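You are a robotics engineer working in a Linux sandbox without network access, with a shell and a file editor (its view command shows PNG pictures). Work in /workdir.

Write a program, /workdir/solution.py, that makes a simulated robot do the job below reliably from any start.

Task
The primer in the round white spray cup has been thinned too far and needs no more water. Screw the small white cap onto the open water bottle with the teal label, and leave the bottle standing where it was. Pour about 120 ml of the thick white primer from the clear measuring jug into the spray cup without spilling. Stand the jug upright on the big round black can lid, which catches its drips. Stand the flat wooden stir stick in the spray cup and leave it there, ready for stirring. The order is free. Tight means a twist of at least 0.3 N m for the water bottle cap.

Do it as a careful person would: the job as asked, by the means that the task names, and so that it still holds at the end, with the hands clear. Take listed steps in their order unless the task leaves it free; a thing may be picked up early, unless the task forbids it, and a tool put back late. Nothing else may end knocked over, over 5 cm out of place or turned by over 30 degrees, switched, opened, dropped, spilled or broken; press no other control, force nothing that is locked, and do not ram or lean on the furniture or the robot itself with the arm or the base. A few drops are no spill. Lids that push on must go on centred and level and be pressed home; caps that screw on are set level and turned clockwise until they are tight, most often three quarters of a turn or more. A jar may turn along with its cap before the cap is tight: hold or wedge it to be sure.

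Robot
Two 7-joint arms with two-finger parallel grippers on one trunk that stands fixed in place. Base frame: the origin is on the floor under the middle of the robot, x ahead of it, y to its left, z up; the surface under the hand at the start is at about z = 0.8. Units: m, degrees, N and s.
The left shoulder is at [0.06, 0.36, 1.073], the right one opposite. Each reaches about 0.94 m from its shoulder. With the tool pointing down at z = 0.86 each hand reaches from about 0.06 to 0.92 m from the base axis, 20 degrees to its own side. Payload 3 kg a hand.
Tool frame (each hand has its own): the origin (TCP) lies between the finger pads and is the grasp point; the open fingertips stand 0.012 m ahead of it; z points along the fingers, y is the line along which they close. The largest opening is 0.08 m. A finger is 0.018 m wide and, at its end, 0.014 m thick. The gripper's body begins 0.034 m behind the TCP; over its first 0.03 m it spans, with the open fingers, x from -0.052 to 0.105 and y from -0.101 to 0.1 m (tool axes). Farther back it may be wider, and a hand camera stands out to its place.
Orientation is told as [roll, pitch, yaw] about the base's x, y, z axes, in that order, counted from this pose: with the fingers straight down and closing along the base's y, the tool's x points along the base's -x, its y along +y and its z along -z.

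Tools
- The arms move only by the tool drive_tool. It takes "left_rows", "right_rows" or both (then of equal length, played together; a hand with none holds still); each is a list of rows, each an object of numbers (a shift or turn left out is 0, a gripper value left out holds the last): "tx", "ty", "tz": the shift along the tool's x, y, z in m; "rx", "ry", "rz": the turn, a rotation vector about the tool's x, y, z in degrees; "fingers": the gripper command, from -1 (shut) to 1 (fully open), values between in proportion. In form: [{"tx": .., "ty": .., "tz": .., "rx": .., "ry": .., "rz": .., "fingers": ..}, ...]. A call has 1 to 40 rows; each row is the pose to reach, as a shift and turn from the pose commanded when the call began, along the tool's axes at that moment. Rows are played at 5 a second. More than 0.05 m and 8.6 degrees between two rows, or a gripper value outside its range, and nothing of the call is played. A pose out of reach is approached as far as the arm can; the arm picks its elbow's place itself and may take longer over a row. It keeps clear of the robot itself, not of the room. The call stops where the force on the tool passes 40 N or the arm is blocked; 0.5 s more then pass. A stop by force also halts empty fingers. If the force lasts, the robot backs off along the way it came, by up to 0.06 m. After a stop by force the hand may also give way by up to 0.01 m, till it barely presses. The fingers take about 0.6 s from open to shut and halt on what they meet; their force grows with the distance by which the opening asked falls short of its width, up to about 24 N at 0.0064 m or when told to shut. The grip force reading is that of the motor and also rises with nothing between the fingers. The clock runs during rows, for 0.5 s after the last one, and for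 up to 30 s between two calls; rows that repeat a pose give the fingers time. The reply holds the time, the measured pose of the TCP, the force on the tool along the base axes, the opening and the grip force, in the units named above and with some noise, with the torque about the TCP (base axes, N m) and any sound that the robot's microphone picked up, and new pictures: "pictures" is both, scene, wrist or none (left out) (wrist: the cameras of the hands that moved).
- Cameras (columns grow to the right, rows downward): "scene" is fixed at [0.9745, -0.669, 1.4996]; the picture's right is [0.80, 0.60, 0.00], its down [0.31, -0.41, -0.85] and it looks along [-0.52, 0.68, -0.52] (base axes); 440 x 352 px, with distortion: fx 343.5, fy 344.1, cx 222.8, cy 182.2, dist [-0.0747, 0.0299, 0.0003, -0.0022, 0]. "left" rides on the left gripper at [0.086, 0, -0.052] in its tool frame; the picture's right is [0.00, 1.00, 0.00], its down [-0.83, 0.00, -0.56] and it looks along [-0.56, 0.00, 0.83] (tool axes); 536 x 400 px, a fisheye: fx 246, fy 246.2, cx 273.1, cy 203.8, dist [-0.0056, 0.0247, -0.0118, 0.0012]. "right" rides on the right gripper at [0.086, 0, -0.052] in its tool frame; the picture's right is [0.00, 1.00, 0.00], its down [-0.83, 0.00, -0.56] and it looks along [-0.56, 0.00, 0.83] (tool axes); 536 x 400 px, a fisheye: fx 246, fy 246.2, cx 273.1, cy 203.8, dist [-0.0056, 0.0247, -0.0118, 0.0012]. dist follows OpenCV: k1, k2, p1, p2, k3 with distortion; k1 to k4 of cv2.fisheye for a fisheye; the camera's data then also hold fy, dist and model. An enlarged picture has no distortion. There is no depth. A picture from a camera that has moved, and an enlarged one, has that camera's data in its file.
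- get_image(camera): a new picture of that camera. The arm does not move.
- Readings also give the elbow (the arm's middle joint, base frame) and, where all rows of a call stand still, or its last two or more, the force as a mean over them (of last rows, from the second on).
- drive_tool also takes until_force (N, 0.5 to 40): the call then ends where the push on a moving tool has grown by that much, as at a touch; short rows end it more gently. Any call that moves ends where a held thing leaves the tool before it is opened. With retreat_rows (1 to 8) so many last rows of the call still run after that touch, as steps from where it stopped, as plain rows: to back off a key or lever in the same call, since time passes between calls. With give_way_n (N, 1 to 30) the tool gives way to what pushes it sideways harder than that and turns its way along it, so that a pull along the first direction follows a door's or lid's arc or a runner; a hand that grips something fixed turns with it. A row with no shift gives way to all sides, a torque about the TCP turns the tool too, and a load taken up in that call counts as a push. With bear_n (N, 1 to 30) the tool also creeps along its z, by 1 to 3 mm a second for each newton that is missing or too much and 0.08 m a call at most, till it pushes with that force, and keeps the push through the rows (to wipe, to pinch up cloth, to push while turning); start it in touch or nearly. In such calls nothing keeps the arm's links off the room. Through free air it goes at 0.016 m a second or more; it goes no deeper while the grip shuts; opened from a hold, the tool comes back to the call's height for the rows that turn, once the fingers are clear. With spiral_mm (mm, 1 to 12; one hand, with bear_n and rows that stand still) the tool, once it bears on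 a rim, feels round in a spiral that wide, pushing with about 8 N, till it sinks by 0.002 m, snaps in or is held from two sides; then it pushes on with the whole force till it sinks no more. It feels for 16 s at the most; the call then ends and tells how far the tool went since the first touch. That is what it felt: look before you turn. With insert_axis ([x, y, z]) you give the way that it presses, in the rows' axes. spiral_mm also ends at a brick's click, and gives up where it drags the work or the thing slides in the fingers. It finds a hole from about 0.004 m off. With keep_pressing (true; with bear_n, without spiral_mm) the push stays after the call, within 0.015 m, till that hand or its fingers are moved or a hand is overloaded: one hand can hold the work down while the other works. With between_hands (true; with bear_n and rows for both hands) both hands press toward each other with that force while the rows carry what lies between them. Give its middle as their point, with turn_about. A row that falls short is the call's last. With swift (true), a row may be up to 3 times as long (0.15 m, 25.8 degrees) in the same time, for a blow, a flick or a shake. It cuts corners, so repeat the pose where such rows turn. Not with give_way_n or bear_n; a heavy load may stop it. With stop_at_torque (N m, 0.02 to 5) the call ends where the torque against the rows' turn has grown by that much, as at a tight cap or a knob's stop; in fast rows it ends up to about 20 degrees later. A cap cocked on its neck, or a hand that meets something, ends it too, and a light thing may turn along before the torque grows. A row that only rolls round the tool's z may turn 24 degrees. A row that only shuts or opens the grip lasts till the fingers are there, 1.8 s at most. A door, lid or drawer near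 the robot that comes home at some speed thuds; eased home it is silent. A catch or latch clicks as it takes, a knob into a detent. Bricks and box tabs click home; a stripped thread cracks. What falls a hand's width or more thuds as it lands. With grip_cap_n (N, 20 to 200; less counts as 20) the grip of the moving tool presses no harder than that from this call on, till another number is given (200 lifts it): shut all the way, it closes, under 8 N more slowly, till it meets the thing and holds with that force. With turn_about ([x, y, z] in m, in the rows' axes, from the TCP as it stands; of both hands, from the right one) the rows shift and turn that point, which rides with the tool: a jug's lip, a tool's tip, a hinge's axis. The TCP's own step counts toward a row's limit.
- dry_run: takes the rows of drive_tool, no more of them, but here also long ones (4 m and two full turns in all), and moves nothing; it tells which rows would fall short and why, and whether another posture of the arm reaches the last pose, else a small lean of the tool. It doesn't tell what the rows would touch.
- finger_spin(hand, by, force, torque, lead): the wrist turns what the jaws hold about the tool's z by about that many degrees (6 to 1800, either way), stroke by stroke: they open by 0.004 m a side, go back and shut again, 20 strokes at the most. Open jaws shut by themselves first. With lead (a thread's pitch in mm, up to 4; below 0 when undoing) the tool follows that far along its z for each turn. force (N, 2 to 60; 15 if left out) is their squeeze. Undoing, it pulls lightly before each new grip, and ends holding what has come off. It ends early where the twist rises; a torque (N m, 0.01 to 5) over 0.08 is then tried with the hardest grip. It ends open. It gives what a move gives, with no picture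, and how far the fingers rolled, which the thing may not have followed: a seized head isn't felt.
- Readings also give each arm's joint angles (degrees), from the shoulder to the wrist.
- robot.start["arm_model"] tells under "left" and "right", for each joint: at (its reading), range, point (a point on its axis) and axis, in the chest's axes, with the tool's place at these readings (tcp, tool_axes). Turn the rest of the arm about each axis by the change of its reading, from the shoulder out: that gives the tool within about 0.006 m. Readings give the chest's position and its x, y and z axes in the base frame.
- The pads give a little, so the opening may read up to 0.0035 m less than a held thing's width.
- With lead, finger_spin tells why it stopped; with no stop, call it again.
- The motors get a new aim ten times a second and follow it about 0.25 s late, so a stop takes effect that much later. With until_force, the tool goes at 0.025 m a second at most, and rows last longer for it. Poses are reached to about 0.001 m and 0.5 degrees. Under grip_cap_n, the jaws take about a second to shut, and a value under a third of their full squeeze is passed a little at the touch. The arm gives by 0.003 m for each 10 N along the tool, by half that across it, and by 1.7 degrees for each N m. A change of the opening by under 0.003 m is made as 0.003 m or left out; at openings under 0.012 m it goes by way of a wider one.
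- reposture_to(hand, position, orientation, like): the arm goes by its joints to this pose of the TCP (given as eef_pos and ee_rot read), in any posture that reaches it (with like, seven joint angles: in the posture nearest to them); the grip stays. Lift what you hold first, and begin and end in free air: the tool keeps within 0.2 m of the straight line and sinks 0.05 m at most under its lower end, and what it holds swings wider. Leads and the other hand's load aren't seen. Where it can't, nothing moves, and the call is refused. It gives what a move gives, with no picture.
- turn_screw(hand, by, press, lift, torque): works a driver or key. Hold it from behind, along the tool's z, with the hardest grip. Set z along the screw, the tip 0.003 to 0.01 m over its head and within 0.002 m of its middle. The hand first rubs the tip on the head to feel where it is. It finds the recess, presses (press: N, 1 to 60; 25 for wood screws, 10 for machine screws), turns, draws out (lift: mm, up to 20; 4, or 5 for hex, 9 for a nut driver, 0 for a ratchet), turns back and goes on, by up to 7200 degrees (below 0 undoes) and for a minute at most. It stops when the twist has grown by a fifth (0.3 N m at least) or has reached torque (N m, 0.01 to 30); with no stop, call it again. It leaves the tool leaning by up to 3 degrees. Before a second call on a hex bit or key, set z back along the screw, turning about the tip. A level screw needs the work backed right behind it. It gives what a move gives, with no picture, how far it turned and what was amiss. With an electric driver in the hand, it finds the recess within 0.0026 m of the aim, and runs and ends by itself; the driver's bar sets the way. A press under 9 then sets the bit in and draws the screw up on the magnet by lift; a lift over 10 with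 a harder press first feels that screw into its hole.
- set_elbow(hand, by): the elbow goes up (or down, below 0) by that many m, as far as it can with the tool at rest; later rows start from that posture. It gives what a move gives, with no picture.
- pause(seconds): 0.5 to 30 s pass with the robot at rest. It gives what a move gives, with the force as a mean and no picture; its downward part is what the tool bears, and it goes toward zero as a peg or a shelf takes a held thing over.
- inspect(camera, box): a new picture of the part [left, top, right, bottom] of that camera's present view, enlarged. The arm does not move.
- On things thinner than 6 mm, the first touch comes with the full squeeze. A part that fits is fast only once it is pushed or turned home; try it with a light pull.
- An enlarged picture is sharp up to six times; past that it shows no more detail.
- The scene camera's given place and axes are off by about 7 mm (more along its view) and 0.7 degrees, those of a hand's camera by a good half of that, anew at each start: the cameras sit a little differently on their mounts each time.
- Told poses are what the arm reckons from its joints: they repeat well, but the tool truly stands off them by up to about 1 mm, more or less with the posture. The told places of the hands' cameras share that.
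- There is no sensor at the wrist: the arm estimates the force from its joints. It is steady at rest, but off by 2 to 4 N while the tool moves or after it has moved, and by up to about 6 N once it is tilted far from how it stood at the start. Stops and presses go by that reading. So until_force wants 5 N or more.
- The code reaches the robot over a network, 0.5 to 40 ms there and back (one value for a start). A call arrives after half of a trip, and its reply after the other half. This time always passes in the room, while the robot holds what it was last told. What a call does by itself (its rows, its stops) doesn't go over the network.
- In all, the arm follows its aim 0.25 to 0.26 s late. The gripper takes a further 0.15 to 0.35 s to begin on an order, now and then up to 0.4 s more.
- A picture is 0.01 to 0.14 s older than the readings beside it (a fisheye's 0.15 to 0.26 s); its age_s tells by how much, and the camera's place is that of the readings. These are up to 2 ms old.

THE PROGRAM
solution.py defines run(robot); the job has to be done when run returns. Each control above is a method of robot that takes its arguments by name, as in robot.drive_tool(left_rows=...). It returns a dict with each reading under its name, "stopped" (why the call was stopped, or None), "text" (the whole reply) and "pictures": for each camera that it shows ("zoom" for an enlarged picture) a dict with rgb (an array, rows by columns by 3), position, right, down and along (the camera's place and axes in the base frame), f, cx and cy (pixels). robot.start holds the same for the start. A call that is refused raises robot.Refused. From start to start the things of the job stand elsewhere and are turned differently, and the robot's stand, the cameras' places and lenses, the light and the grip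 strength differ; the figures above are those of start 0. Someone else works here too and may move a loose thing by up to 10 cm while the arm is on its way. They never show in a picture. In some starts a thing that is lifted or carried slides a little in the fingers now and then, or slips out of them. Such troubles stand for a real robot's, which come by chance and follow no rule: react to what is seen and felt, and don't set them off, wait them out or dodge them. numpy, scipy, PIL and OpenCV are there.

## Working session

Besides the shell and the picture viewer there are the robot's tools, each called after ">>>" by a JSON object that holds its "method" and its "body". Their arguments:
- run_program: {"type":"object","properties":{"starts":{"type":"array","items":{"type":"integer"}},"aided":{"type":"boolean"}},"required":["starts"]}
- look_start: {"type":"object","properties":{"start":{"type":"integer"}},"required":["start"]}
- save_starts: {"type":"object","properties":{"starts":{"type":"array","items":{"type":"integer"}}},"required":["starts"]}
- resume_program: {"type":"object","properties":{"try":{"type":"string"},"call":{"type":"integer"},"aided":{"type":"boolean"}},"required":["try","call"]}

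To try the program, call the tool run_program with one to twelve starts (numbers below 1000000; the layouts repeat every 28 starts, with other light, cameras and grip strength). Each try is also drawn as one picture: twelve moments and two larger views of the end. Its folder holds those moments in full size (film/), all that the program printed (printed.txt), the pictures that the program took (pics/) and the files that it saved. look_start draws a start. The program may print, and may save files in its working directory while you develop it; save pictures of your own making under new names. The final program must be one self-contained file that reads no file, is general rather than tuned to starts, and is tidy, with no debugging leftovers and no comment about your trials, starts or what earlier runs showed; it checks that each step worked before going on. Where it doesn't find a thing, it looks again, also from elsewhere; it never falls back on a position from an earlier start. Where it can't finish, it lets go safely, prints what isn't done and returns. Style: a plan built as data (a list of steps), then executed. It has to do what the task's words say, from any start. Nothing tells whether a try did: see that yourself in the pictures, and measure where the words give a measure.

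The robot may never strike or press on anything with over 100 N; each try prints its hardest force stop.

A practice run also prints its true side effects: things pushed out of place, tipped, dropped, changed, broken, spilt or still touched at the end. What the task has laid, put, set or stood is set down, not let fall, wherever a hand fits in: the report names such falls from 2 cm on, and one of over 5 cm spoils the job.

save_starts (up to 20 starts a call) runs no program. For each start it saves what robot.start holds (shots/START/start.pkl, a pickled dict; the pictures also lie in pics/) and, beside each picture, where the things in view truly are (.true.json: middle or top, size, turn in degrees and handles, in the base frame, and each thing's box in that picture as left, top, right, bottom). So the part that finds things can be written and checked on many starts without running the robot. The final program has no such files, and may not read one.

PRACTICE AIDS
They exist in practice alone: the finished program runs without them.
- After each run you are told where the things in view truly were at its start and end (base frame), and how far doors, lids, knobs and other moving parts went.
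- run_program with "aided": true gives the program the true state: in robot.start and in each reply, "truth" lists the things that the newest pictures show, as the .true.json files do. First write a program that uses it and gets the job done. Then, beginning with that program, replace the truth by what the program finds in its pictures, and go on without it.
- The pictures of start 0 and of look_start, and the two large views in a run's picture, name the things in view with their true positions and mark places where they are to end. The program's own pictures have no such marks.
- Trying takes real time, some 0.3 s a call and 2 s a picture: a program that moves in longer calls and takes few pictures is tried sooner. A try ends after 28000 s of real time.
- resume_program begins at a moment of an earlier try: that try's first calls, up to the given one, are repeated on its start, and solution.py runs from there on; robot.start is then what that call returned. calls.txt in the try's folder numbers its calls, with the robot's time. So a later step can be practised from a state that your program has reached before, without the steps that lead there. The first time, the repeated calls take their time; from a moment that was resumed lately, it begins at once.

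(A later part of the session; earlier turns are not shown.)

```bash
cd /workdir; cat parts/30_find.py
```

```text
# ----------------------------------------------------------------------------- finding things

# Round things as (radius, height) along their outside, from the foot up.
PROFILES = {
    "cup": [(0.0677 - 4.8 * (h - 0.038) ** 2, h) for h in np.linspace(0.002, 0.104, 18)] + [(0.0388, 0.118)],
    "bottle": [(0.027, 0.0), (0.0305, 0.008), (0.031, 0.075), (0.031, 0.125), (0.0295, 0.14), (0.0255, 0.158),
               (0.0165, 0.184), (0.015, 0.202)],
    "jug": [(0.048, 0.003), (0.0512, 0.048)],        # the primer in it, which is all that stands out
    "used jug": [(0.048, 0.003), (0.0502, 0.031)],
    "can": [(0.083, 0.0), (0.084, 0.188)],
    "lid": [(0.084, 0.0), (0.084, 0.007)],
    "cap": [(0.015, 0.0), (0.015, 0.01)],
    "fitted cap": [(0.0153, 0.0), (0.0153, 0.01)],
}
CUP_MOUTH, CUP_FLOOR, CUP_TOP = 0.0322, BENCH + 0.007, BENCH + 0.121
BOTTLE_TOP = BENCH + 0.199
STICK_LENGTH = 0.305
RIM_REST = 0.029                                 # from the cup's axis to a stick that leans flat on its rim
# Half the stick's width along its length, from the painted paddle's tip to the grip's end.
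STICK_WIDTHS = [(0.0, 0.014), (0.212, 0.014), (0.232, 0.0108), (0.252, 0.0108), (0.272, 0.014), (0.305, 0.014)]
JUG_TOP, SPOUT_TIP = 0.145, 0.072
WORK_AREA = ((0.12, 1.02), (-0.62, 0.6))


def silhouette(eye, feet, profile, count):
    """The outlines, seen from `eye`, of a round thing that stands at each of `feet`."""
    r, z = np.transpose(profile)
    feet = np.asarray(feet, float)[..., None, :]
    sight = feet + z.mean() * Z - eye
    distance = np.linalg.norm(sight, axis=-1, keepdims=True)
    sight = sight / distance
    across = unit(np.cross(sight, Z) + 1e-9 * X)
    a = np.radians((np.arange(count) + 0.5) * 360 / count)[:, None]
    around = across * np.cos(a) + np.cross(sight, across) * np.sin(a)
    spread = 0.0
    for _ in range(3):
        normal = around - spread * sight
        level = np.hypot(normal[..., :1], normal[..., 1:2]) + 1e-9
        reach = level * r + normal[..., 2:] * (z - z.mean())
        spread = reach.max(-1, keepdims=True) / distance
    best = reach.argmax(-1)[..., None]
    return feet + normal / level * r[best] * (X + Y) + z[best] * Z


def circle(centre, radius, count=72):
    return np.asarray(centre, float)[..., None, :] + radius * heading(np.arange(count) * 360 / count)


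def edge_steps(view, outline, reach, parts=1, closed=True):
    """Log colours just inside and just outside an outline, and the visible length (px) of each piece."""
    pixels = view.project(outline)
    edge = np.roll(pixels, -1, -2) - pixels
    sense = np.sign((pixels[..., 0] * edge[..., 1] - pixels[..., 1] * edge[..., 0]).sum(-1))
    if not closed:
        pixels, edge = pixels[..., :-1, :], edge[..., :-1, :]
    length = np.linalg.norm(edge, axis=-1) + 1e-9
    out = np.stack([edge[..., 1], -edge[..., 0]], -1) * (sense[..., None] / length)[..., None]
    shares = (np.arange(parts) + 0.5) / parts
    middle = np.concatenate([pixels + s * edge for s in shares], -2)
    out, length = np.concatenate([out] * parts, -2), np.concatenate([length] * parts, -1)
    tones = view.tones(reach)
    seen = view.read(view.clear, middle) > 0
    return view.read(tones, middle - reach * out), view.read(tones, middle + reach * out), length * seen, length


def teal(tone):
    return (tone[..., 1] + tone[..., 2]) / 2 - tone[..., 0]


def whiter(inside, outside):
    neutral = np.exp(-(np.ptp(inside, axis=-1) / 0.45) ** 2)
    return np.tanh((inside - outside)[..., 1:].mean(-1) / 0.25) * neutral


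def paler(inside, outside):
    return np.tanh((inside - outside)[..., 1:].mean(-1) / 0.25)


def unlike(inside, outside):
    return np.tanh(np.linalg.norm(inside - outside, axis=-1) / 0.4)


def warm(tone):
    return np.clip((tone[..., 0] - tone[..., 2]) / 0.15, 0, 1)


def white_on_wood(inside, outside):
    return whiter(inside, outside) * (0.7 + 0.3 * warm(outside))       # the cloth's folds have many white spots


def wooden(inside, outside):
    return unlike(inside, outside) * warm(inside)


def darker(inside, outside):
    return np.tanh((outside - inside).mean(-1) / 0.7)


def bluer(inside, outside):
    return np.tanh((teal(inside) - teal(outside)) / 0.3)


def greener(inside, outside):
    return darker(inside, outside) * (0.5 + 0.5 * np.tanh((inside[..., 1] - inside[..., 0]) / 0.15))


CUES = {"cup": whiter, "jug": whiter, "used jug": whiter, "cap": white_on_wood, "fitted cap": whiter,
        "lid": darker, "bottle": bluer, "can": greener}


def evidence(views, outline_in, cue, reach, parts=1):
    """How well (-1 to 1) an outline stands out, over the views that show it."""
    total = weight = 0.0
    for view in views:
        inside, outside, seen, length = edge_steps(view, outline_in(view), reach, parts)
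        size = np.minimum(length.sum(-1) / parts / 100, 1.5) / length.sum(-1)
        total = total + (cue(inside, outside) * seen).sum(-1) * size
        weight = weight + seen.sum(-1) * size
    return total / (weight + 0.12 * len(views) ** 0.5)


def climb(score, start, steps, tolerance=0.03):
    """The parameters near `start` at which the score peaks, and the score there."""
    start, steps = np.asarray(start, float), np.asarray(steps, float)
    simplex = np.vstack([np.zeros(len(start)), np.eye(len(start))])
    best = optimize.minimize(lambda v: -score(start + v * steps), simplex[0], method="Nelder-Mead",
                             options={"initial_simplex": simplex, "xatol": tolerance, "fatol": 1e-3})
    return start + best.x * steps, -best.fun


def peaks(scores, places, count, spacing):
    """The best few places that lie at least `spacing` apart."""
    scores, places, found = scores.ravel().copy(), places.reshape(-1, 3), []
    for _ in range(count):
        found.append(places[scores.argmax()])
        scores[np.linalg.norm(places - found[-1], axis=1) < spacing] = -np.inf
    return found


def spot(views, name, area=WORK_AREA, taken=()):
    """The foot of a round thing within an area and its evidence; `taken` lists (place, radius) to leave out."""
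    profile, cue = PROFILES[name], CUES[name]
    small, parts = name == "cap", 3 if name in ("bottle", "can") else 1
    step = 0.005 if small else 0.01
    scale = max(1.0, min(v.focal[0] for v in views) / 250)

    def score(feet, count, reach, parts):
        return evidence(views, lambda v: silhouette(v.pose.p, feet, profile, count), cue, reach * scale, parts)

    feet = grid(*area, step)
    scores = score(feet, 6 if small else 12, 2.5 if small else 3.5, 1)
    for place, radius in taken:
        scores[np.hypot(*np.moveaxis((feet - place)[..., :2], -1, 0)) < radius] = -1
    tries = [climb(lambda xy: score(at(xy, BENCH), 36, 2.0, parts), foot[:2], [step / 2] * 2, 0.1)
             for foot in peaks(scores, feet, 4, 0.03)]
    xy, strength = max(tries, key=lambda t: t[1])
    return Pose(at(xy, BENCH)), strength


def snap(views, outline_in, start, slack, spans=(8, 4, 2, 2), sign=1):
    """Fit an outline to the nearest edges that are brighter inside (darker with sign -1, either with 0).

    `outline_in(view, parameters)` gives its points; `slack` is how far each parameter may be off.
    Returns the parameters and the share of the visible outline that lies on such an edge.
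    """
    fit, slack = np.array(start, float), np.asarray(slack, float)
    share = 0.0
    for span in spans:
        offsets = np.arange(-span - 1, span + 1.01, 0.5)
        slopes, misses, weights = [], [], []
        for view in views:
            pixels = view.project(outline_in(view, fit))
            along = np.roll(pixels, -1, 0) - np.roll(pixels, 1, 0)
            sense = np.sign(np.sum(pixels[:, 0] * along[:, 1] - pixels[:, 1] * along[:, 0]))
            out = sense * unit(np.stack([along[:, 1], -along[:, 0]], -1) + 1e-9)
            probes = pixels[:, None] + offsets[:, None] * out[:, None]
            tone = view.read(view.pale, probes)
            fall = sign * (tone[:, :-2] - tone[:, 2:]) / (tone.mean(1, keepdims=True) + 15)
            if not sign:
                tone = view.read(view.tones(2), probes)
                fall = np.linalg.norm(tone[:, :-2] - tone[:, 2:], axis=-1) / 1.7
            rank = np.arange(len(pixels))
            best = 1 + (fall * np.exp(-0.5 * (offsets[1:-1] / span) ** 2))[:, 1:-1].argmax(1)
            before, peak, after = (fall[rank, best + k] for k in (-1, 0, 1))
            bend = np.minimum(before + after - 2 * peak, -1e-6)
            miss = offsets[1:-1][best] + 0.5 * np.clip(0.5 * (before - after) / bend, -1, 1)
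            seen = view.read(view.clear, probes).all(1)
            moved = [view.project(outline_in(view, fit + 0.01 * step)) - pixels for step in np.diag(slack)]
            slopes.append(100 * np.einsum("pnk,nk->np", np.array(moved), out)[seen])
            misses.append(miss[seen])
            weights.append(np.clip(peak[seen] / 0.04 - 0.3, 0, 1))
        slope, miss, weight = (np.concatenate(part) for part in (slopes, misses, weights))
        if len(miss) < 12:
            return fit, 0.0
        step = np.zeros(len(fit))
        for width in np.geomspace(span, max(0.15 * span, 0.5), 8):
            trust = weight / (1 + ((miss - slope @ step) / width) ** 2) ** 2
            step = np.linalg.solve((slope.T * trust) @ slope + np.eye(len(fit)),
                                   slope.T @ (trust * miss) - (fit - start) / slack)
        fit += step * slack
        share = np.mean((np.abs(miss - slope @ step) < 1.0) & (weight > 0.4))
    return fit, share


def densify(corners, spacing):
    """Points at about this spacing along a closed polygon."""
    corners = np.asarray(corners, float)
    return np.concatenate([np.linspace(a, b, max(1, round(np.linalg.norm(b - a) / spacing)), endpoint=False)
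                           for a, b in zip(corners, np.roll(corners, -1, 0))])


def lying(x, y, yaw, z=BENCH):
    return Pose((x, y, z), turn(Z, yaw))


def yaw_of(pose):
    return azimuth(pose.R[:, 0])


STICK_OUTLINE = densify([(x, -w, 0.003) for x, w in STICK_WIDTHS] + [(x, w, 0.003) for x, w in STICK_WIDTHS[::-1]], 0.004)


def spot_stick(views, area=WORK_AREA):
    """The stick on the bench (origin at the paddle's tip, x toward the grip) and its evidence."""
    step = 0.004
    points = grid(*[(low - 0.16, high + 0.16) for low, high in area], step)
    layers = []
    for view in views:
        rgb, seen = view.sample(points)
        seen &= unit(points - view.pose.p)[..., 2] < -0.45
        layers.append((np.log(blur(rgb[..., 1:].mean(-1), 0.7) + 15), ndimage.binary_erosion(seen, iterations=2)))
    tries = []
    for yaw in range(0, 180, 5):
        along, across = heading(yaw)[:2], heading(yaw + 90)[:2] * 0.024 / step
        line = np.zeros((73, 73), np.float32)
        cv2.line(line, *(tuple(np.rint(36 + k * along[::-1]).astype(int)) for k in (-36, 36)), 1)
        total, count = 0.0, 0.5
        for tone, seen in layers:
            sides = [np.roll(tone, np.rint(k * across).astype(int), (0, 1)) for k in (-1, 1)]
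            total, count = total + np.clip(tone - np.maximum(*sides), -0.1, 0.3) * seen, count + seen
        ridge = cv2.filter2D((total / count).astype(np.float32), -1, line / line.sum())[40:-40, 40:-40]
        tries.append((ridge.max(), yaw, points[40:-40, 40:-40].reshape(-1, 3)[ridge.argmax()]))
    tries.sort(key=lambda t: -t[0])
    others = [t for t in tries if abs(wrap(2 * (t[1] - tries[0][1]))) > 40]
    scale = max(1.0, min(v.focal[0] for v in views) / 250)
    centred = STICK_OUTLINE - STICK_LENGTH / 2 * X

    def score(fit):
        return evidence(views, lambda v: lying(*fit) @ centred, paler, 2.0 * scale)

    starts = [(*(middle + shift * heading(yaw))[:2], yaw)
              for _, yaw, middle in (tries[0], others[0]) for shift in (-0.04, -0.015, 0, 0.015, 0.04)]
    fit, strength = max((climb(score, start, (0.004, 0.004, 2), 0.1) for start in starts), key=lambda t: t[1])
    ends = []
    for end in (1, -1):
        samples = [view.sample(lying(*fit) @ (end * np.linspace(0.03, 0.14, 12)[:, None] * X)) for view in views]
        ends.append(np.median(np.concatenate([woodiness(rgb)[seen] for rgb, seen in samples] + [[0]])))
    return lying(fit[0], fit[1], fit[2] + 180 * (ends[0] < ends[1])) @ Pose(-STICK_LENGTH / 2 * X), strength


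def fit_stick(views, guess):
    fit, share = snap(views, lambda v, p: lying(*p) @ STICK_OUTLINE, (*guess.p[:2], yaw_of(guess)), (0.01, 0.01, 3))
    return lying(*fit), share


def fit_held_stick(view, guess):
    """The held stick in the tool's frame, near `guess`; it pivots easily about the line between the fingers."""
    def placed(p):
        pivot = 0.011 * Z
        return Pose(pivot + p[:3], turn(Y, p[3]) @ turn(Z, p[4])) @ Pose(-pivot) @ guess

    tries = [snap([view], lambda v, p: v.tool @ placed(p) @ STICK_OUTLINE, (0, 0, 0, pitch, 0),
                  (0.004, 0.001, 0.001, 3, 1), (8, 4, 3, 2), 0) for pitch in (0, -3, 3, -7, 7, -12, 12)]
    fit, share = max(tries, key=lambda t: t[1])
    return placed(fit), share


def leaning_stick(cup, way, lean):
    """The stick standing on the cup's floor and leaning on its rim toward the azimuth `way`."""
    rim = Pose(at(cup.p, CUP_TOP) + RIM_REST * heading(way), turn(Z, way) @ turn(Y, lean - 90))
    return rim @ Pose((CUP_FLOOR - CUP_TOP) / math.cos(math.radians(lean)) * X)


def spot_stood_stick(view, cup):
    """The evidence for a stick that rises out of the cup, whichever way it leans."""
    unpainted = STICK_OUTLINE[STICK_OUTLINE[:, 0] > 0.18][::2]

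    def scores(leans):
        outlines = np.array([leaning_stick(cup, *lean) @ unpainted for lean in leans])
        return evidence([view], lambda v: outlines, wooden, 3.0)

    leans = np.array(list(itertools.product(range(0, 360, 4), np.arange(0, 44, 1.5))))
    return max(climb(lambda lean: scores([lean])[0], start, (3, 1), 0.1)[1] for start in leans[np.argsort(-scores(leans))[:4]])


def standing(name, base):
    """The outline of a round thing whose foot is at this height, for `snap` to shift."""
    return lambda view, place: silhouette(view.pose.p, at(place, base), PROFILES[name], 120)


def fit_round(view, name, guess):
    """The exact foot of a round thing near `guess`, and the evidence for it there."""
    outline = standing(name, guess.p[2])
    fit, _ = snap([view], outline, guess.p[:2], (0.01, 0.01), (16, 8, 4, 2, 2))
    return Pose(at(fit, guess.p[2])), evidence([view], lambda v: outline(v, fit), CUES[name], view.focal[0] / 125)


def fit_cup(view, guess):
    """The cup's foot, by its outline and then by its mouth, and the evidence for it."""
    cup, strength = fit_round(view, "cup", guess)
    fit, _ = snap([view], lambda v, p: circle(at(p, CUP_TOP), CUP_MOUTH, 120), cup.p[:2], (0.002, 0.002), (8, 4, 3, 2), -1)
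    return Pose(at(fit, BENCH)), strength


def bore(height):
    """The jug's inner radius at this height above its foot."""
    return 0.0482 + 0.066 * height


def fit_primer(view, guess):
    """The jug's foot and the primer's height in it, from a view straight down into the jug."""
    def surface(_, p):
        return circle((p[0], p[1], guess.p[2] + p[2]), bore(p[2]), 180)

    tries = [snap([view], surface, (*guess.p[:2], level), (0.02, 0.02, 0.05), (24, 12, 6, 3, 2))
             for level in (0.025, 0.05, 0.075)]
    fit, share = max(tries, key=lambda t: t[1])
    return at(fit, guess.p[2]), fit[2], share


SPOUT_EDGE = densify([(0.051, -0.0325, JUG_TOP), (0.06, -0.021, JUG_TOP), (0.068, -0.01, JUG_TOP), (SPOUT_TIP, 0, JUG_TOP),
                      (0.068, 0.01, JUG_TOP), (0.06, 0.021, JUG_TOP), (0.051, 0.0325, JUG_TOP)], 0.002)[:-32]
HANDLE_EDGE = densify([(-0.064, 0.0105, 0.134), (-0.09, 0.0105, 0.132), (-0.099, 0, 0.128), (-0.09, -0.0105, 0.132),
                       (-0.064, -0.0105, 0.134)], 0.002)[:-10]


def fit_spout(view, foot):
    """The azimuth of the jug's spout, by the faint edges of spout and handle, and by how much it beats others."""
    yaws = np.arange(0, 360, 1.0)
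    frames = Rotation.from_euler("z", yaws[:, None], degrees=True).as_matrix()
    reach = max(1.0, view.focal[0] / 400)
    scores = 0.0
    for edge in (SPOUT_EDGE, HANDLE_EDGE):
        inside, outside, seen, _ = edge_steps(view, foot + np.einsum("aij,nj->ani", frames, edge), reach, closed=False)
        contrast = np.tanh(np.abs(inside - outside).mean(-1) / 0.15)
        scores = scores + (contrast * seen).sum(-1) / (seen.sum(-1) + 10)
    scores = ndimage.gaussian_filter1d(scores, 1.0, mode="wrap")
    best = yaws[scores.argmax()]
    return best, scores.max() - scores[np.abs(wrap(yaws - best)) > 25].max()


def fit_neck(view, guess, squeeze=X):
    """The bottle's foot, by the dark ring of its open neck seen from above; a grip along `squeeze` makes it oval."""
    def ring(centre, radius, oval, count):
        spokes = circle((0, 0, 0), radius, count)
        return np.asarray(centre)[..., None, :] + spokes * (1 + oval / 2) - 1.5 * oval * np.outer(spokes @ squeeze, squeeze)

    x, y = guess.p[:2]
    centres = grid((x - 0.012, x + 0.012), (y - 0.012, y + 0.012), 0.0005, BOTTLE_TOP).reshape(-1, 3)
    tries = []
    for oval in (0, 0.04, 0.08, 0.12):
        inside, line, outside = (np.log(view.read(view.pale, view.project(ring(centres, r, oval, 24))) + 15)
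                                 for r in (0.0104, 0.0121, 0.0138))
        dark = (np.tanh((inside - line) / 0.2) + np.tanh((outside - line) / 0.2)).mean(-1)
        tries.append((dark.max(), (*centres[dark.argmax(), :2], 0.0114, oval)))
    fit, share = snap([view], lambda v, p: ring(at(p, BOTTLE_TOP), p[2], p[3], 90), max(tries)[1],
                      (0.002, 0.002, 0.0004, 0.04), (8, 6, 4, 2))
    return Pose(at(fit, BENCH)), share


def fit_held_cap(views):
    """The middle of the held cap's open end in the tool's frame, as seen by that hand's camera."""
    def outline(view, p):
        cap = view.tool @ Pose(p, DOWN)
        return cap @ silhouette(cap.inverse() @ view.pose.p, (0, 0, 0), PROFILES["cap"], 120)

    tries = [snap(views, outline, (0, 0, depth), (0.003, 0.001, 0.003), (20, 10, 5, 3)) for depth in (0.010, 0.013, 0.016, 0.019)]
    return max(tries, key=lambda t: t[1])


def refit(view, name, guess):
    """Where a view shows a thing that is expected at `guess`, and how clearly."""
    if name == "jug":
        foot, _, share = fit_primer(view, guess)
        return Pose(foot), share
    if name == "lid":
        return spot([view], name, [(v - 0.13, v + 0.13) for v in guess.p[:2]])
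    if name == "cup":                            # from the side, its shaded body may be darker than the cloth behind it
        place, share = snap([view], standing(name, BENCH), guess.p[:2], (0.01, 0.01), (6, 4, 2, 2), 0)
        return Pose(at(place, BENCH)), share
    return fit_stick([view], guess) if name == "stick" else fit_round(view, name, guess)
```

```bash
cd /workdir; cat parts/50_rig.py parts/60_bench.py
```

```text
# ----------------------------------------------------------------------------- the robot

class Rig:
    """The robot with its latest readings, moved by poses in the base frame."""

    def __init__(self, robot):
        self.robot, self.state = robot, robot.start
        self.mount = {hand: np.zeros(6) for hand in SIDES}
        self.lens = {hand: View(robot.start["pictures"][hand], self.tool(hand)) for hand in SIDES}
        chest = Pose(robot.start["chest position"], np.transpose(robot.start["chest axes"]))
        self.arms = {hand: Arm(robot.start["arm_model"][hand], chest) for hand in SIDES}

    def call(self, name, **arguments):
        try:
            reply = getattr(self.robot, name)(**arguments)
        except self.robot.Refused as refusal:
            raise Trouble(f"{name} was refused: {refusal}") from refusal
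        if "left_eef_pos" in reply:
            self.state = reply
        return reply

    def tool(self, hand):
        angles = Rotation.from_euler("xyz", self.state[f"{hand}_ee_rot"], degrees=True)
        return Pose(self.state[f"{hand}_eef_pos"], angles.as_matrix() @ DOWN)

    def opening(self, hand):
        return self.state[f"{hand}_width"]

    def joints(self, hand):
        return np.radians(self.state[f"{hand}_joint angles"])

    def rows(self, hand, poses, opening=None):
        now, rows, last = self.tool(hand), [], np.zeros(3)
        for pose in poses:
            short = now.turn_to(pose)
            around = short - 360 * short / max(np.linalg.norm(short), 1e-9)       # the same turn, the other way round
            last = min(short, around, key=lambda rotation: np.linalg.norm(rotation - last))
            values = (*((pose.p - now.p) @ now.R), *last)
            rows.append(dict(zip(("tx", "ty", "tz", "rx", "ry", "rz"), map(float, values))))
            if opening is not None:
                rows[-1]["fingers"] = float(np.clip(opening / 0.04 - 1, -1, 1))
        return rows

    def can_follow(self, ways):
        """Whether the robot lets the hands go these ways, one hand after the other."""
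        poses = {hand: [self.tool(hand)] for hand in ways}
        for mover, waypoints in ways.items():
            for hand, way in poses.items():
                way += waypoints if hand == mover else [way[-1]] * len(waypoints)
        reply = self.call("dry_run", **{f"{hand}_rows": self.rows(hand, way[1:41]) for hand, way in poses.items()})
        return not any("fall short" in key for key in reply)

    def follow(self, paths, pace=1.0, opening=None, settle=2, **options):
        """Lead each hand through its waypoints; returns why the move stopped early, or None."""
        steps = {hand: paced(self.tool(hand), waypoints, pace) for hand, waypoints in paths.items()}
        total = max(1, settle + max(map(len, steps.values())))
        for hand, poses in steps.items():
            poses += [paths[hand][-1]] * (total - len(poses))
        for first in range(0, total, 40):
            rows = {f"{hand}_rows": self.rows(hand, poses[first:first + 40], opening) for hand, poses in steps.items()}
            stopped = self.call("drive_tool", **rows, **options)["stopped"]
            if stopped:
                return stopped
        return None

    def move(self, hand, waypoints, **options):
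        """Follow the waypoints and check that the hand got there."""
        stopped = self.follow({hand: waypoints}, **options)
        shift, angle = self.tool(hand).gap(waypoints[-1])
        if stopped or shift > 0.006 or angle > 3:
            raise Trouble(f"the {hand} hand ended {shift:.3f} m and {angle:.0f} degrees off its goal: {stopped}")

    def grip(self, hand, opening):
        """Drive the fingers to this opening; returns the opening they reach."""
        self.call("drive_tool", **{f"{hand}_rows": self.rows(hand, [self.tool(hand)] * 3, opening)})
        return self.opening(hand)

    def view(self, hand, picture):
        return View(picture, self.tool(hand), self.opening(hand), self.mount[hand])

    def look(self, hand):
        return self.view(hand, self.call("get_image", camera=hand)["pictures"][hand])

    def zoom(self, hand, centre, radius):
        """An enlarged picture of a ball of this radius."""
        lens = self.lens[hand]
        ball = centre + radius * np.concatenate([np.eye(3), -np.eye(3), unit(list(itertools.product((-1, 1), repeat=3)))])
        pixels = lens.project(lens.tool @ self.tool(hand).inverse() @ ball)
        size = np.array(lens.rgb.shape[1::-1])
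        side = np.clip(np.ptp(pixels, axis=0).max(), 60, 300)
        corner = np.clip((pixels.min(0) + pixels.max(0) - side) / 2, 0, size - side)
        box = [int(v) for v in (*corner, *(corner + side))]
        return self.view(hand, self.call("inspect", camera=hand, box=box)["pictures"]["zoom"])


# ----------------------------------------------------------------------------- the bench

SURVEY = [((0.46, 0.20, 1.14), 0, -34), ((0.60, 0.22, 1.17), 0, 0),       # the left hand's place, yaw and lean
          ((0.50, 0.25, 1.15), -80, 0), ((0.55, 0.25, 1.15), -165, 0)]
SURVEY_SHIFTS = [(0, 0, 0), (-0.08, 0.1, 0.03), (0.06, -0.03, 0.05)]
LEAST_EVIDENCE = {"cup": 0.42, "jug": 0.45, "lid": 0.35, "bottle": 0.28, "stick": 0.55, "cap": 0.4, "can": 0.12}
# For the last look before a thing is touched: how clearly it has to show, and how far off it may seem.
STILL_THERE = {"jug": (0.5, 0.006), "cap": (0.45, 0.004), "stick": (0.55, 0.006), "cup": (0.45, 0.025), "lid": (0.35, 0.025)}
FINGERTIP = 0.0128                               # the TCP's height with the fingertips just over a surface
OPEN_HAND = hand_points(0.08)

# What a hand holds, where that stood, the tool's pose as it took it, and the points of both in the tool's frame.
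Hold = namedtuple("Hold", "name stood grasp load")


def strain(hand, *tools):
    """A cost that grows as the arm nears its full stretch or the wrist the end of its travel."""
    cost = 0.0
    for tool in tools:
        reach, roll = spare_reach(hand, tool), abs(wrist_roll(hand, tool)[1])
        if reach < 0.004 or roll > 170:
            return math.inf
        cost = max(cost, max(0.0, 1 - reach / 0.07) ** 2 + max(0.0, roll / 110 - 1))
    return cost


def crowding(gap, least, ample):
    """A cost for a clearance: none from `ample` on, unbearable under `least`."""
    return math.inf if gap < least else max(0.0, (ample - gap) / (ample - least))


def nearest_hand(place):
    return min(SIDES, key=lambda hand: apart(shoulder(hand), place))


class Bench:
    """What is known of the things on the bench, and how the hands get about over it."""

    def __init__(self, robot):
        self.rig = Rig(robot)
        self.things, self.held, self.doubted, self.rest_joints = {}, {}, {}, {}
        self.views, self.surveys = [], 0
        self.calibrated = dict.fromkeys(SIDES, False)

    def rehearse(self, hand, waypoints, beside=None):
        """The cost of a way for the arm's links and joints, and the joints at its end.

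        `beside` gives the other arm's joints, if they will differ from what they are now.
        """
        arm, trail = self.rig.arms[hand], [self.rig.joints(hand)]
        for pose in paced(self.rig.tool(hand), waypoints, 2.0):
            trail.append(arm.track(trail[-1], pose))
            if trail[-1] is None:
                return math.inf, None
        balls = np.array([arm.balls(joints) for joints in trail])
        other = self.rig.arms[OTHER[hand]].balls(self.rig.joints(OTHER[hand]) if beside is None else beside)
        between = np.linalg.norm(balls[..., None, :3] - other[:, :3], axis=-1) - balls[..., 3:] - other[:, 3]
        room = [min(clearance(self.things, links), (links[:, 2] - links[:, 3]).min() - BENCH)
                for links in balls[:, :-len(HAND_BALLS)]]
        slack = np.degrees(np.minimum(trail - arm.low, arm.high - trail).min(1))
        cost = 0.0
        for gaps, least, ample in ((room, 0.008, 0.05), (between.min((1, 2)), 0.015, 0.07), (slack, -1, 12)):
            cost += crowding(min(gaps), min(least, gaps[0] - 0.003), ample)       # a tight spot may always be left
        return cost, trail[-1]

    def choose(self, options, way_of, what, then=()):
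        """The cheapest of the options (cost, hand, ...) whose way, `way_of(hand, ...)`, passes rehearsal and dry run.

        `then` is a way that has to be left open for the other hand.
        """
        queue = sorted((option[0], False, rank) for rank, option in enumerate(options) if option[0] < math.inf)[:300]
        dry_runs = 0
        while queue and dry_runs < 40:
            cost, rehearsed, rank = heapq.heappop(queue)
            _, *option = options[rank]
            hand, way = option[0], way_of(*option)
            if rehearsed:
                dry_runs += 1
                if self.rig.can_follow({hand: way, OTHER[hand]: then} if then else {hand: way}):
                    return option
                continue
            extra, joints = self.rehearse(hand, way)
            if extra < math.inf and then:
                extra += self.rehearse(OTHER[hand], then, joints)[0]
            if extra < math.inf:
                heapq.heappush(queue, (cost + extra, True, rank))
        raise Trouble(f"no hand finds a way to {what}")

    def way_to(self, hand, goal, load=None, start=None):
        """Waypoints that go up, across above everything on the bench, and down to the goal."""
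        if load is None:
            load = self.held[hand].load if hand in self.held else OPEN_HAND
        floor = BENCH + 0.022 + max(height for name in ("bottle", *self.things) for _, _, height in BULK[name])
        first, last = (raised(pose, load, floor) for pose in (start or self.rig.tool(hand), goal))
        return [first] + [raised(pose, load, floor) for pose in sweep(hand, first, last)] + [goal]

    def turning(self, hand, goal):
        """A small cost for rolling the wrist from where it is to this pose."""
        return abs(wrist_roll(hand, goal)[0] - wrist_roll(hand, self.rig.tool(hand))[0]) / 300

    def is_resting(self, hand):
        return apart(self.rig.tool(hand).p, rest_pose(hand).p) < 0.01

    def park(self, *hands):
        """Take these hands to their places of rest, with the arms in their usual posture."""
        rig = self.rig
        for hand in hands:
            rest = rest_pose(hand)
            if not self.is_resting(hand):
                way = self.way_to(hand, rest)
                rig.follow({hand: way if self.rehearse(hand, way)[1] is not None else [way[0] + 0.08 * Z]}, settle=0)
            like = self.rest_joints.setdefault(hand, rig.joints(hand))
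            if not self.is_resting(hand) or np.degrees(np.abs(rig.joints(hand) - like).max()) > 25:
                with contextlib.suppress(Trouble):
                    rig.call("reposture_to", hand=hand, position=rest.p.tolist(), orientation=[0, 0, 0],
                             like=np.degrees(like).tolist())
            expect(self.is_resting(hand), f"the {hand} hand does not get to its place of rest")

    # ------------------------------------------------------------------------- looking

    def survey(self):
        """Look over the whole bench with the free hands, each time from other places, and note where things are."""
        rig, views = self.rig, {hand: [] for hand in SIDES if hand not in self.held}
        shift = SURVEY_SHIFTS[self.surveys % len(SURVEY_SHIFTS)]
        if self.surveys:
            self.park(*views)
        self.surveys += 1
        for place, yaw, lean in SURVEY:
            goals = {hand: Pose(np.add(place, shift) * (1, SIDES[hand], 1), tool_axes(SIDES[hand] * yaw, lean))
                     for hand in views}
            rig.follow({hand: sweep(hand, rig.tool(hand), goal) for hand, goal in goals.items()},
                       opening=0.08, pictures="wrist")
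            for hand in views:
                views[hand].append(rig.view(hand, rig.state["pictures"][hand]))
        rig.follow({hand: sweep(hand, rig.tool(hand), rest_pose(hand)) for hand in views}, settle=0)
        self.park(*views)
        for hand in views:
            if not self.calibrated[hand]:
                rig.mount[hand], self.calibrated[hand] = calibrate(views[hand])
        self.views = list(itertools.chain(*views.values()))
        self.note_things()

    def note_things(self):
        """Find the things in the survey's views; what one hand alone fails to see is taken to be still there."""
        known, carried = self.things, [hold.name for hold in self.held.values()]
        self.things = {name: pose for name, pose in known.items() if name not in LEAST_EVIDENCE}
        for name in (name for name in LEAST_EVIDENCE if name not in carried):
            pose, strength = self.search(name)
            if strength >= LEAST_EVIDENCE[name]:
                unmoved = name in known and name != "stick" and apart(known[name].p, pose.p) < 0.01
                self.things[name] = known[name] if unmoved else pose
            elif carried and name in known:
                self.things[name] = known[name]

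    def search(self, name):
        if name == "stick":
            return spot_stick(self.views)
        taken = [(pose @ (offset * X), radius + 0.01) for other, pose in self.things.items()
                 if other in LEAST_EVIDENCE and {other, name} != {"jug", "lid"} for offset, radius, _ in BULK[other]]
        area = ((0.5, 1.3), WORK_AREA[1]) if name == "can" else WORK_AREA
        looks = ("jug", "used jug") if name == "jug" else (name,)
        return max((spot(self.views, look, area, taken) for look in looks), key=lambda found: found[1])

    def need(self, *names):
        """Make sure that these things have been found."""
        for _ in SURVEY_SHIFTS:
            if any(name not in self.things for name in names):
                self.survey()
        for name in names:
            expect(name in self.things, f"the {name} is nowhere to be seen")

    def hover(self, hand, place, height, lean=-18):
        """Bring the hand's camera straight above a place."""
        options = []
        for yaw in range(0, 360, 15):
            axes = tool_axes(yaw, lean)
            pose = Pose(at(place, height) - axes @ CAMERA, axes)
            cost = crowding(clearance(self.things, pose @ OPEN_HAND), 0.01, 0.02)
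            options.append((cost + strain(hand, pose) + self.turning(hand, pose), hand, pose))
        _, pose = self.choose(options, self.way_to, "look down on its work")
        self.rig.move(hand, self.way_to(hand, pose))

    def watch(self, hand, centre):
        """An enlarged picture of a place, from a resting hand that is turned toward it."""
        rest = rest_pose(hand).p
        slant = math.degrees(math.atan2(apart(centre, rest), rest[2] - centre[2]))
        goal = Pose(rest, tool_axes(azimuth(centre - rest), slant - 20))
        self.rig.follow({hand: sweep(hand, self.rig.tool(hand), goal)}, opening=0.08)
        return self.rig.zoom(hand, centre, 0.33 * np.linalg.norm(centre - rest))

    def confirm(self, name, view):
        """Check that nobody has moved a thing, unless it was doubted before and then found at the same place."""
        known, (least, slack) = self.things[name], STILL_THERE[name]
        if name in self.doubted and apart(self.doubted[name].p, known.p) < slack:
            return
        found, strength = refit(view, name, known)
        if strength < least or apart(found.p, known.p) > slack:
            self.doubted[name] = known
            raise Trouble(f"the {name} no longer shows where it was")

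    def examine_cup(self):
        self.need("cup")
        cup = self.things["cup"]
        hand = nearest_hand(cup.p)
        self.park(OTHER[hand])
        way = at(cup.p - shoulder(hand), 0)
        place = shoulder(hand) + unit(way) * min(np.linalg.norm(way) - 0.06, 0.72)
        self.rig.move(hand, self.way_to(hand, Pose(at(place, 1.1), tool_axes(azimuth(way)))))
        found, strength = fit_cup(self.rig.zoom(hand, cup.p + 0.06 * Z, 0.1), cup)
        expect(strength > 0.45, "the cup is not where it was")
        self.things["cup"] = found

    def is_bare(self, place):
        """Whether the last survey showed plain wood around this place, no nearer to the bench's edge than other things."""
        samples = [view.sample(circle(at(place, BENCH), 0.035, 16)) for view in self.views]
        wood = np.mean(np.concatenate([woodiness(rgb)[seen] > 0.15 for rgb, seen in samples] + [[0]]))
        return wood > 0.7 and any(place[0] > pose.p[0] + 0.03 for pose in self.things.values())

    # ------------------------------------------------------------------------- taking and leaving

    def take(self, hand, name, grasp, widths, body):
        """Go down to a thing, whose points `body` gives in its own frame, shut the fingers and lift it a little."""
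        rig = self.rig
        rig.move(hand, [grasp + 0.004 * Z], pace=0.15, until_force=8)
        rig.follow({hand: [grasp]}, pace=0.035, until_force=8)
        width, tool = rig.grip(hand, 0.0), rig.tool(hand)
        expect(widths[0] < width < widths[1], f"the fingers shut to {width:.4f} m, which is not the {name}")
        stood = self.things.pop(name)
        load = np.concatenate([hand_points(width + 0.02), tool.inverse() @ stood @ body])
        self.held[hand] = Hold(name, stood, tool, load)
        rig.move(hand, [tool + 0.03 * Z], pace=0.25)
        expect(self.carries(hand), f"the {name} has slipped out of the fingers")

    def carries(self, hand):
        hold = self.held.get(hand)
        return bool(hold) and self.rig.opening(hand) > 0.002 and self.rig.tool(hand).gap(hold.grasp)[0] > 0.003

    def lower(self, hand, goal, beyond=0.0):
        """Lower the hand gently to this pose and so far beyond, or until it touches down."""
        self.rig.follow({hand: [goal + -beyond * Z]}, pace=0.035, until_force=5)

    def release(self, hand):
        """Open the fingers gently and draw them back."""
        rig, width = self.rig, self.rig.opening(hand)
        for more in (0.003, 0.007, 0.011, 0.025):
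            rig.grip(hand, width + more)
        self.held.pop(hand, None)
        rig.follow({hand: [rig.tool(hand) @ Pose(-0.06 * Z)]}, pace=0.3, settle=0)

    def put_down(self, hand, drawback=lambda place: 0.0):
        """Set what the hand carries on a free place near its old one; `drawback` adds a cost for each place."""
        hold, here, options = self.held[hand], self.rig.tool(hand), []

        def gap(poses):
            return min(clearance(self.things, pose @ hold.load) for pose in poses)

        for far, way in [(0, 0), *itertools.product((0.04, 0.08, 0.12, 0.16, 0.2, 0.25), range(0, 360, 15))]:
            goal = hold.grasp + far * heading(way)
            if not far or self.is_bare(goal.p):
                above = goal + 0.02 * Z
                cost = 3 * far + drawback(goal.p) + min(crowding(gap([goal, goal + 0.05 * Z]), 0.004, 0.025), 20)
                options.append((cost + 0.5, hand, self.way_to(hand, above), goal))
                if here.gap(hold.grasp)[0] < 0.05:
                    options.append((cost + crowding(gap(paced(here, [above], 0.5)), 0.003, 0.02), hand, [above], goal))
        _, _, waypoints, goal = options[0]
        with contextlib.suppress(Trouble):
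            _, waypoints, goal = self.choose(options, lambda hand, waypoints, goal: waypoints + [goal], "a free place")
        if not self.rig.follow({hand: waypoints}, pace=0.4):
            self.lower(hand, goal, 0.01 if hold.name == "jug" else -0.001)
            self.things[hold.name] = hold.stood + (goal.p - hold.grasp.p)
        self.release(hand)

    def clear_hands(self):
        """Let go, set down whatever is still carried, and take both hands to rest."""
        rig = self.rig
        for hand in sorted(SIDES, key=lambda hand: -rig.tool(hand).p[2]):
            if self.carries(hand):
                aside = Pose(rest_pose(hand).p, self.held[hand].grasp.R)
                rig.follow({hand: self.way_to(hand, Pose(aside.p, turn(Z, -wrist_roll(hand, aside)[1]) @ aside.R))}, pace=0.6)
            if not self.carries(hand) and (hand in self.held or not self.is_resting(hand)):
                self.release(hand)
                self.park(hand)
        for hand in list(self.held):
            self.survey()
            self.put_down(hand)
            self.park(hand)
```

```bash
cd /workdir; cat parts/75_cap.py parts/80_stick.py parts/90_run.py parts/45_liquid.py
```

```text
# ----------------------------------------------------------------------------- capping the bottle

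SCREWER, HOLDER = "right", "left"
CAP_BODY = circle(0.005 * Z, 0.015, 8)
SEATED = BOTTLE_TOP - 0.0048                     # the height of the cap's open end when it rests on the thread
TWIST = 0.45                                     # N m, with a margin over the 0.3 that count as tight
LEAST_TURN = 150                                 # degrees; a cap that binds sooner sits cocked


class Cap:
    """One hand holds the bottle while the other seats the cap and screws it tight."""

    def __init__(self, bench):
        self.bench, self.rig = bench, bench.rig
        self.on_neck = self.tight = False
        self.turned = 0.0

    def is_tight(self):
        return self.on_neck and self.tight

    def examine_bottle(self):
        self.bench.need("bottle")
        self.bench.park(HOLDER)
        self.examine_neck()

    def examine_neck(self):
        """Look straight down on the bottle for its exact place, and whether the cap is on it."""
        bench, bottle = self.bench, self.bench.things["bottle"]
        bench.hover(SCREWER, bottle.p, 1.125)
        view = self.rig.zoom(SCREWER, at(bottle.p, BOTTLE_TOP), 0.03)
        found, strength = fit_round(view, "fitted cap", Pose(at(bottle.p, SEATED)))
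        self.on_neck = strength > 0.6
        if not self.on_neck:
            found, share = fit_neck(view, bottle, unit(at(self.rig.tool(HOLDER).R[:, 1], 0)))
            expect(share > 0.35, "the bottle is not where it was")
        bench.things["bottle"] = Pose(at(found.p, BENCH))

    def examine_cap(self):
        bench = self.bench
        bench.need("cap", "bottle")
        cap = bench.things["cap"]
        bench.hover(SCREWER, cap.p, 1.12)
        found, strength = fit_round(self.rig.zoom(SCREWER, cap.p, 0.04), "cap", cap)
        expect(strength > 0.5, "the cap is not where it was")
        bench.things["cap"] = found

    def grasp_cap(self):
        """Take the cap from the bench, if possible as it is needed for screwing; returns the hand and its lean."""
        bench, rig = self.bench, self.rig
        self.examine_cap()
        bench.park(SCREWER)
        cap, points, options = bench.things["cap"], hand_points(0.046), []
        for yaw, lean in itertools.product(range(0, 360, 15), (0, 8, -8, 15, -15, -25)):
            grasp = Pose(cap.p + (FINGERTIP + 0.0001 * abs(lean)) * Z, tool_axes(yaw, lean))
            gap = min(clearance(bench.things, (grasp + up * Z) @ points, ["cap"]) for up in (0, 0.05))
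            for hand in SIDES:
                cost = 3 * ((hand, lean) != (SCREWER, 0)) + abs(lean) / 30 + crowding(gap, 0.004, 0.025)
                options.append((cost + strain(hand, grasp) + bench.turning(hand, grasp), hand, grasp, lean))
        hand, grasp, lean = bench.choose(options, lambda hand, grasp, _: bench.way_to(hand, grasp), "the cap")
        rig.move(hand, bench.way_to(hand, grasp + 0.03 * Z), opening=0.046)
        bench.confirm("cap", rig.zoom(hand, cap.p, 0.04))
        bench.take(hand, "cap", grasp, (0.026, 0.033), CAP_BODY)
        return hand, lean

    def awkward(self, place):
        """A cost for a place where tall things, or its own shoulder, are near the screwing hand."""
        room = clearance(self.bench.things, at(place, BENCH)[None], ["stick", "lid"])
        return 30 * max(0.0, 0.17 - room) + 20 * max(0.0, 0.34 - apart(place, shoulder(SCREWER)))

    def take_cap(self):
        """Take the cap with the screwing hand's fingers straight down; where there is no room for that, shift it first."""
        if self.on_neck:
            return
        for _ in range(3):
            hand, lean = self.grasp_cap()
            if (hand, lean) == (SCREWER, 0):
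                return
            self.bench.put_down(hand, self.awkward)
            self.bench.park(hand)
        raise Trouble("there is no room to take the cap level")

    def held_cap(self):
        """Where the cap's open end is in the tool's frame."""
        rig = self.rig
        expect(rig.opening(SCREWER) > 0.026, "the cap has slipped out of the fingers")
        offset, share = fit_held_cap([rig.zoom(SCREWER, rig.tool(SCREWER) @ (0.008 * Z), 0.025)])
        return offset if share > 0.4 else FINGERTIP * Z

    def screwing_pose(self):
        neck = at(self.bench.things["bottle"].p, SEATED + FINGERTIP)
        return Pose(neck, tool_axes(azimuth(neck - shoulder(SCREWER)) - 45 * SIDES[SCREWER]))

    def way_to_neck(self, goal):
        """A way that passes well above the holding hand."""
        return self.bench.way_to(SCREWER, goal, load=np.array([0.085 * Z]))

    def hold_bottle(self):
        bench, rig = self.bench, self.rig
        bench.park(SCREWER)
        bottle, options = bench.things["bottle"], []
        out = azimuth(bottle.p - shoulder(HOLDER))
        for way, (lean, roll, height) in itertools.product(out + np.arange(-80, 81, 10), ((76, 0, 0.905), (86, 180, 0.89))):
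            grasp = Pose(at(bottle.p, height) - 0.005 * heading(way), tool_axes(way, lean) @ turn(Z, roll))
            before = grasp + -0.06 * heading(way)
            gap = min(clearance(bench.things, pose @ OPEN_HAND, ["bottle"]) for pose in (grasp, before))
            options.append((strain(HOLDER, grasp, before) + crowding(gap, 0.012, 0.05) + roll / 360, HOLDER, before, grasp))
        screwing = self.screwing_pose()
        turning = self.way_to_neck(screwing) + [screwing @ Pose(R=turn(Z, angle)) for angle in (60, 0, -60)]
        _, before, grasp = bench.choose(options, lambda hand, before, grasp: bench.way_to(hand, before) + [grasp],
                                        "hold the bottle", then=turning)
        rig.move(HOLDER, bench.way_to(HOLDER, before), opening=0.08)
        self.examine_neck()
        shift = bench.things["bottle"].p - bottle.p
        rig.move(HOLDER, [before + shift, grasp + shift], pace=0.2, until_force=8)
        rig.grip(HOLDER, 0.056)                  # lightly for now: a firm grip presses the neck oval
        bench.held[HOLDER] = Hold("bottle", bench.things["bottle"], rig.tool(HOLDER), OPEN_HAND)
        self.examine_neck()

    def seat_cap(self):
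        """Set the cap on the neck and feel round until it has sunk onto the thread."""
        bench, rig = self.bench, self.rig
        if SCREWER not in bench.held:
            return
        self.turned, self.tight = 0.0, False
        for _ in range(3):
            seat = self.screwing_pose() @ Pose(-self.held_cap()[1] * Y)
            rig.move(SCREWER, self.way_to_neck(seat + 0.02 * Z), pace=0.5)
            bench.lower(SCREWER, seat, 0.004)
            rig.call("drive_tool", **{f"{SCREWER}_rows": [{"tz": 0.0}] * 3}, bear_n=8, spiral_mm=4)
            if -0.004 < rig.tool(SCREWER).p[2] - self.held_cap()[2] - SEATED < 0.0022:
                rig.grip(SCREWER, 0.042)
                del bench.held[SCREWER]
                return
            rig.move(SCREWER, [rig.tool(SCREWER) + 0.02 * Z], pace=0.2)
        raise Trouble("the cap does not sink onto the neck")

    def tighten(self):
        bench, rig, screwing = self.bench, self.rig, self.screwing_pose()
        expect(rig.grip(HOLDER, 0.048) > 0.05, "the bottle is not between the fingers")
        if apart(rig.tool(SCREWER).p, screwing.p) > 0.012:
            rig.move(SCREWER, self.way_to_neck(screwing + 0.03 * Z), pace=0.5, opening=0.042)
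        rig.move(SCREWER, [screwing], pace=0.15, until_force=8)
        reply = rig.call("finger_spin", hand=SCREWER, by=540, force=24, torque=TWIST, lead=3)
        self.turned += reply["fingers rolled"]
        expect("torque asked" in (reply["stopped"] or ""), f"the cap did not come tight: {reply['stopped']}")
        if self.turned < LEAST_TURN:
            rig.call("finger_spin", hand=SCREWER, by=-self.turned - 45, force=40, lead=-3)
            self.turned = 0.0
            raise Trouble("the cap bound too soon and was turned back")
        self.tight = True
        rig.move(SCREWER, [rig.tool(SCREWER) + 0.09 * Z], pace=0.4)
        bench.park(SCREWER)
        bench.release(HOLDER)


# ----------------------------------------------------------------------------- standing the stick

STICK_LEAN = 3.0                                 # degrees; at twice that its tip slides across the cup's floor
PINCH = 0.011 * Z                                # where the fingertips hold the stick's edges


def stick_in_cup(cup, way, side, grip):
    """The tool's poses with the stick on the cup's floor: in the middle, and pushed against the rim.

    The fingers point along the azimuth `way`; `side` is 1 for the far rim and -1 for the near one.
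    The stick is held a little past upright, so that it is the rim that tips it to its lean.
    """
    pinch = grip @ PINCH
    middle = Pose(at(cup.p, CUP_FLOOR + pinch[0]), turn(Z, way) @ turn(Y, -90 - side)) @ Pose(-pinch) @ grip
    out = RIM_REST + (CUP_FLOOR + pinch[0] - CUP_TOP) * math.tan(math.radians(STICK_LEAN))
    return middle, middle + side * out * heading(way)


class Stick:
    """Takes the stick by its edges, turns it upright and stands it on the cup's floor, paddle down."""

    def __init__(self, bench):
        self.bench, self.rig = bench, bench.rig
        self.hand = self.grip = self.way = self.side = None
        self.standing = False

    def is_standing(self):
        return self.standing

    def examine_stick(self):
        """See whether the stick stands in the cup; if not, find exactly where it lies."""
        bench = self.bench
        if "stood stick" in bench.things:
            bench.park(*SIDES)
            cup = bench.things["stood stick"]
            self.standing = any(spot_stood_stick(bench.watch(hand, cup.p + 0.17 * Z), cup) > 0.52 for hand in SIDES)
            if self.standing:
                return
        bench.need("stick")
        stick = bench.things["stick"]
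        middle = stick @ (STICK_LENGTH / 2 * X)
        hand = nearest_hand(middle)
        bench.park(OTHER[hand])
        bench.hover(hand, middle, 1.14, -28)
        found, share = fit_stick([self.rig.zoom(hand, middle, 0.17)], stick)
        expect(share > 0.6, "the stick is not where it was")
        bench.things["stick"] = found
        bench.things.pop("stood stick", None)

    def way_over_cup(self, hand, start, grip, middle):
        load = np.concatenate([OPEN_HAND, grip.inverse() @ STICK_OUTLINE])
        return self.bench.way_to(hand, middle + 0.14 * Z, load, start)

    def plan(self):
        bench = self.bench
        bench.examine_cup()
        bench.need("stick")
        bench.park(*SIDES)
        stick, cup = bench.things["stick"], bench.things["cup"]
        points, options = hand_points(0.044), []
        for hand, along, yaw in itertools.product(SIDES, (0.205, 0.242, 0.285), (180, 0)):
            grip = Pose((along, 0, FINGERTIP), tool_axes(yaw))
            cost = ((along - 0.205) * 5 + strain(hand, stick @ grip)
                    + crowding(clearance(bench.things, stick @ grip @ points, ["stick"]), 0.004, 0.025))
            for way, side in itertools.product(azimuth(cup.p - shoulder(hand)) + np.arange(-90, 91, 15), (1, -1)):
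                middle, tool = stick_in_cup(cup, way, side, grip)
                total = cost + strain(hand, middle, tool, middle + 0.22 * Z) + 0.2 * (side < 0)
                if total < math.inf:
                    gap = min(clearance(bench.things, pose @ points) for pose in (middle, tool, tool @ Pose(-0.06 * Z)))
                    options.append((total + crowding(gap, 0.012, 0.03), hand, grip, way, side))

        def way_of(hand, grip, way, side):
            middle, tool = stick_in_cup(cup, way, side, grip)
            return bench.way_to(hand, stick @ grip) + self.way_over_cup(hand, stick @ grip, grip, middle) + [middle, tool]

        self.hand, self.grip, self.way, self.side = bench.choose(options, way_of, "stand the stick")

    def take_stick(self):
        bench, rig, hand = self.bench, self.rig, self.hand
        grasp = bench.things["stick"] @ self.grip
        rig.move(hand, bench.way_to(hand, grasp + 0.03 * Z), opening=0.044)
        bench.confirm("stick", rig.look(hand))
        bench.take(hand, "stick", grasp, (0.018, 0.031), STICK_OUTLINE)

    def stand_stick(self):
        bench, rig, hand = self.bench, self.rig, self.hand
        cup = bench.things["cup"]
        middle, _ = stick_in_cup(cup, self.way, self.side, self.grip)
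        rig.move(hand, self.way_over_cup(hand, rig.tool(hand), self.grip, middle), pace=0.8)
        bench.confirm("cup", bench.watch(OTHER[hand], cup.p + 0.06 * Z))
        seen, share = fit_held_stick(rig.look(hand), self.grip.inverse())
        middle, tool = stick_in_cup(cup, self.way, self.side, seen.inverse() if share > 0.5 else self.grip)
        rig.move(hand, [middle + 0.135 * Z, middle + 0.014 * Z], pace=0.3, until_force=8)
        rig.move(hand, [tool + 0.01 * Z], pace=0.1)
        expect(bench.carries(hand), "the stick has slipped out of the fingers")
        bench.lower(hand, tool, 0.012)
        bench.release(hand)
        bench.things["stood stick"] = cup


# ----------------------------------------------------------------------------- the plan

Step = namedtuple("Step", "title look is_done actions")
ATTEMPTS = 5


def make_plan(bench):
    primer, cap, stick = Primer(bench), Cap(bench), Stick(bench)
    return [
        Step("pour about 120 ml of primer into the spray cup", primer.examine_jug, primer.is_poured,
             [primer.plan_pour, primer.take_jug, primer.tip_jug, primer.stand_jug]),
        Step("stand the jug on the can lid", primer.examine_jug, primer.is_on_lid,
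             [primer.plan_carry, primer.take_jug, primer.stand_jug]),
        Step("screw the cap onto the water bottle", cap.examine_bottle, cap.is_tight,
             [cap.take_cap, cap.hold_bottle, cap.seat_cap, cap.tighten]),
        Step("stand the stir stick in the spray cup", stick.examine_stick, stick.is_standing,
             [stick.plan, stick.take_stick, stick.stand_stick]),
    ]


def carry_out(step, bench):
    """Look and act in turn until the step is seen to be done; after trouble, clear the hands and survey afresh."""
    for attempts_left in range(ATTEMPTS, -1, -1):
        try:
            step.look()
            if step.is_done():
                return True
            for action in step.actions if attempts_left else ():
                action()
        except Trouble as trouble:
            print(f"{step.title}: {trouble}")
            bench.clear_hands()
            bench.survey()
    return False


def run(robot):
    bench = Bench(robot)
    plan, done = make_plan(bench), []
    try:
        for step in plan:
            if carry_out(step, bench):
                done.append(step)
        bench.clear_hands()
    except Trouble as trouble:
        print(f"giving up: {trouble}")
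    for step in plan:
        print(f"{'done' if step in done else 'NOT DONE'}: {step.title}")


# ----------------------------------------------------------------------------- primer in the jug

JUG_FLOOR = 0.003
LIP = 0.0578            # how far from the jug's axis the primer runs over


def millilitres(level):
    """What the upright jug holds up to this height."""
    low, high = bore(JUG_FLOOR), bore(level)
    return 1e6 * math.pi * (level - JUG_FLOOR) * (low * low + low * high + high * high) / 3


def kept_at(tilt):
    """What stays in the jug (ml) when it is tilted this far toward its spout."""
    heights = np.linspace(JUG_FLOOR, JUG_TOP, 300)
    radius = bore(heights)
    shore = np.clip((LIP - (JUG_TOP - heights) / math.tan(math.radians(tilt))) / radius, -1, 1)
    wet = radius ** 2 * (np.arccos(shore) - shore * np.sqrt(1 - shore ** 2))
    return 1e6 * wet.mean() * (JUG_TOP - JUG_FLOOR)


def tilt_keeping(volume):
    tilts = np.arange(88.0, 20.0, -0.5)
    return float(np.interp(volume, [kept_at(tilt) for tilt in tilts], tilts))
```

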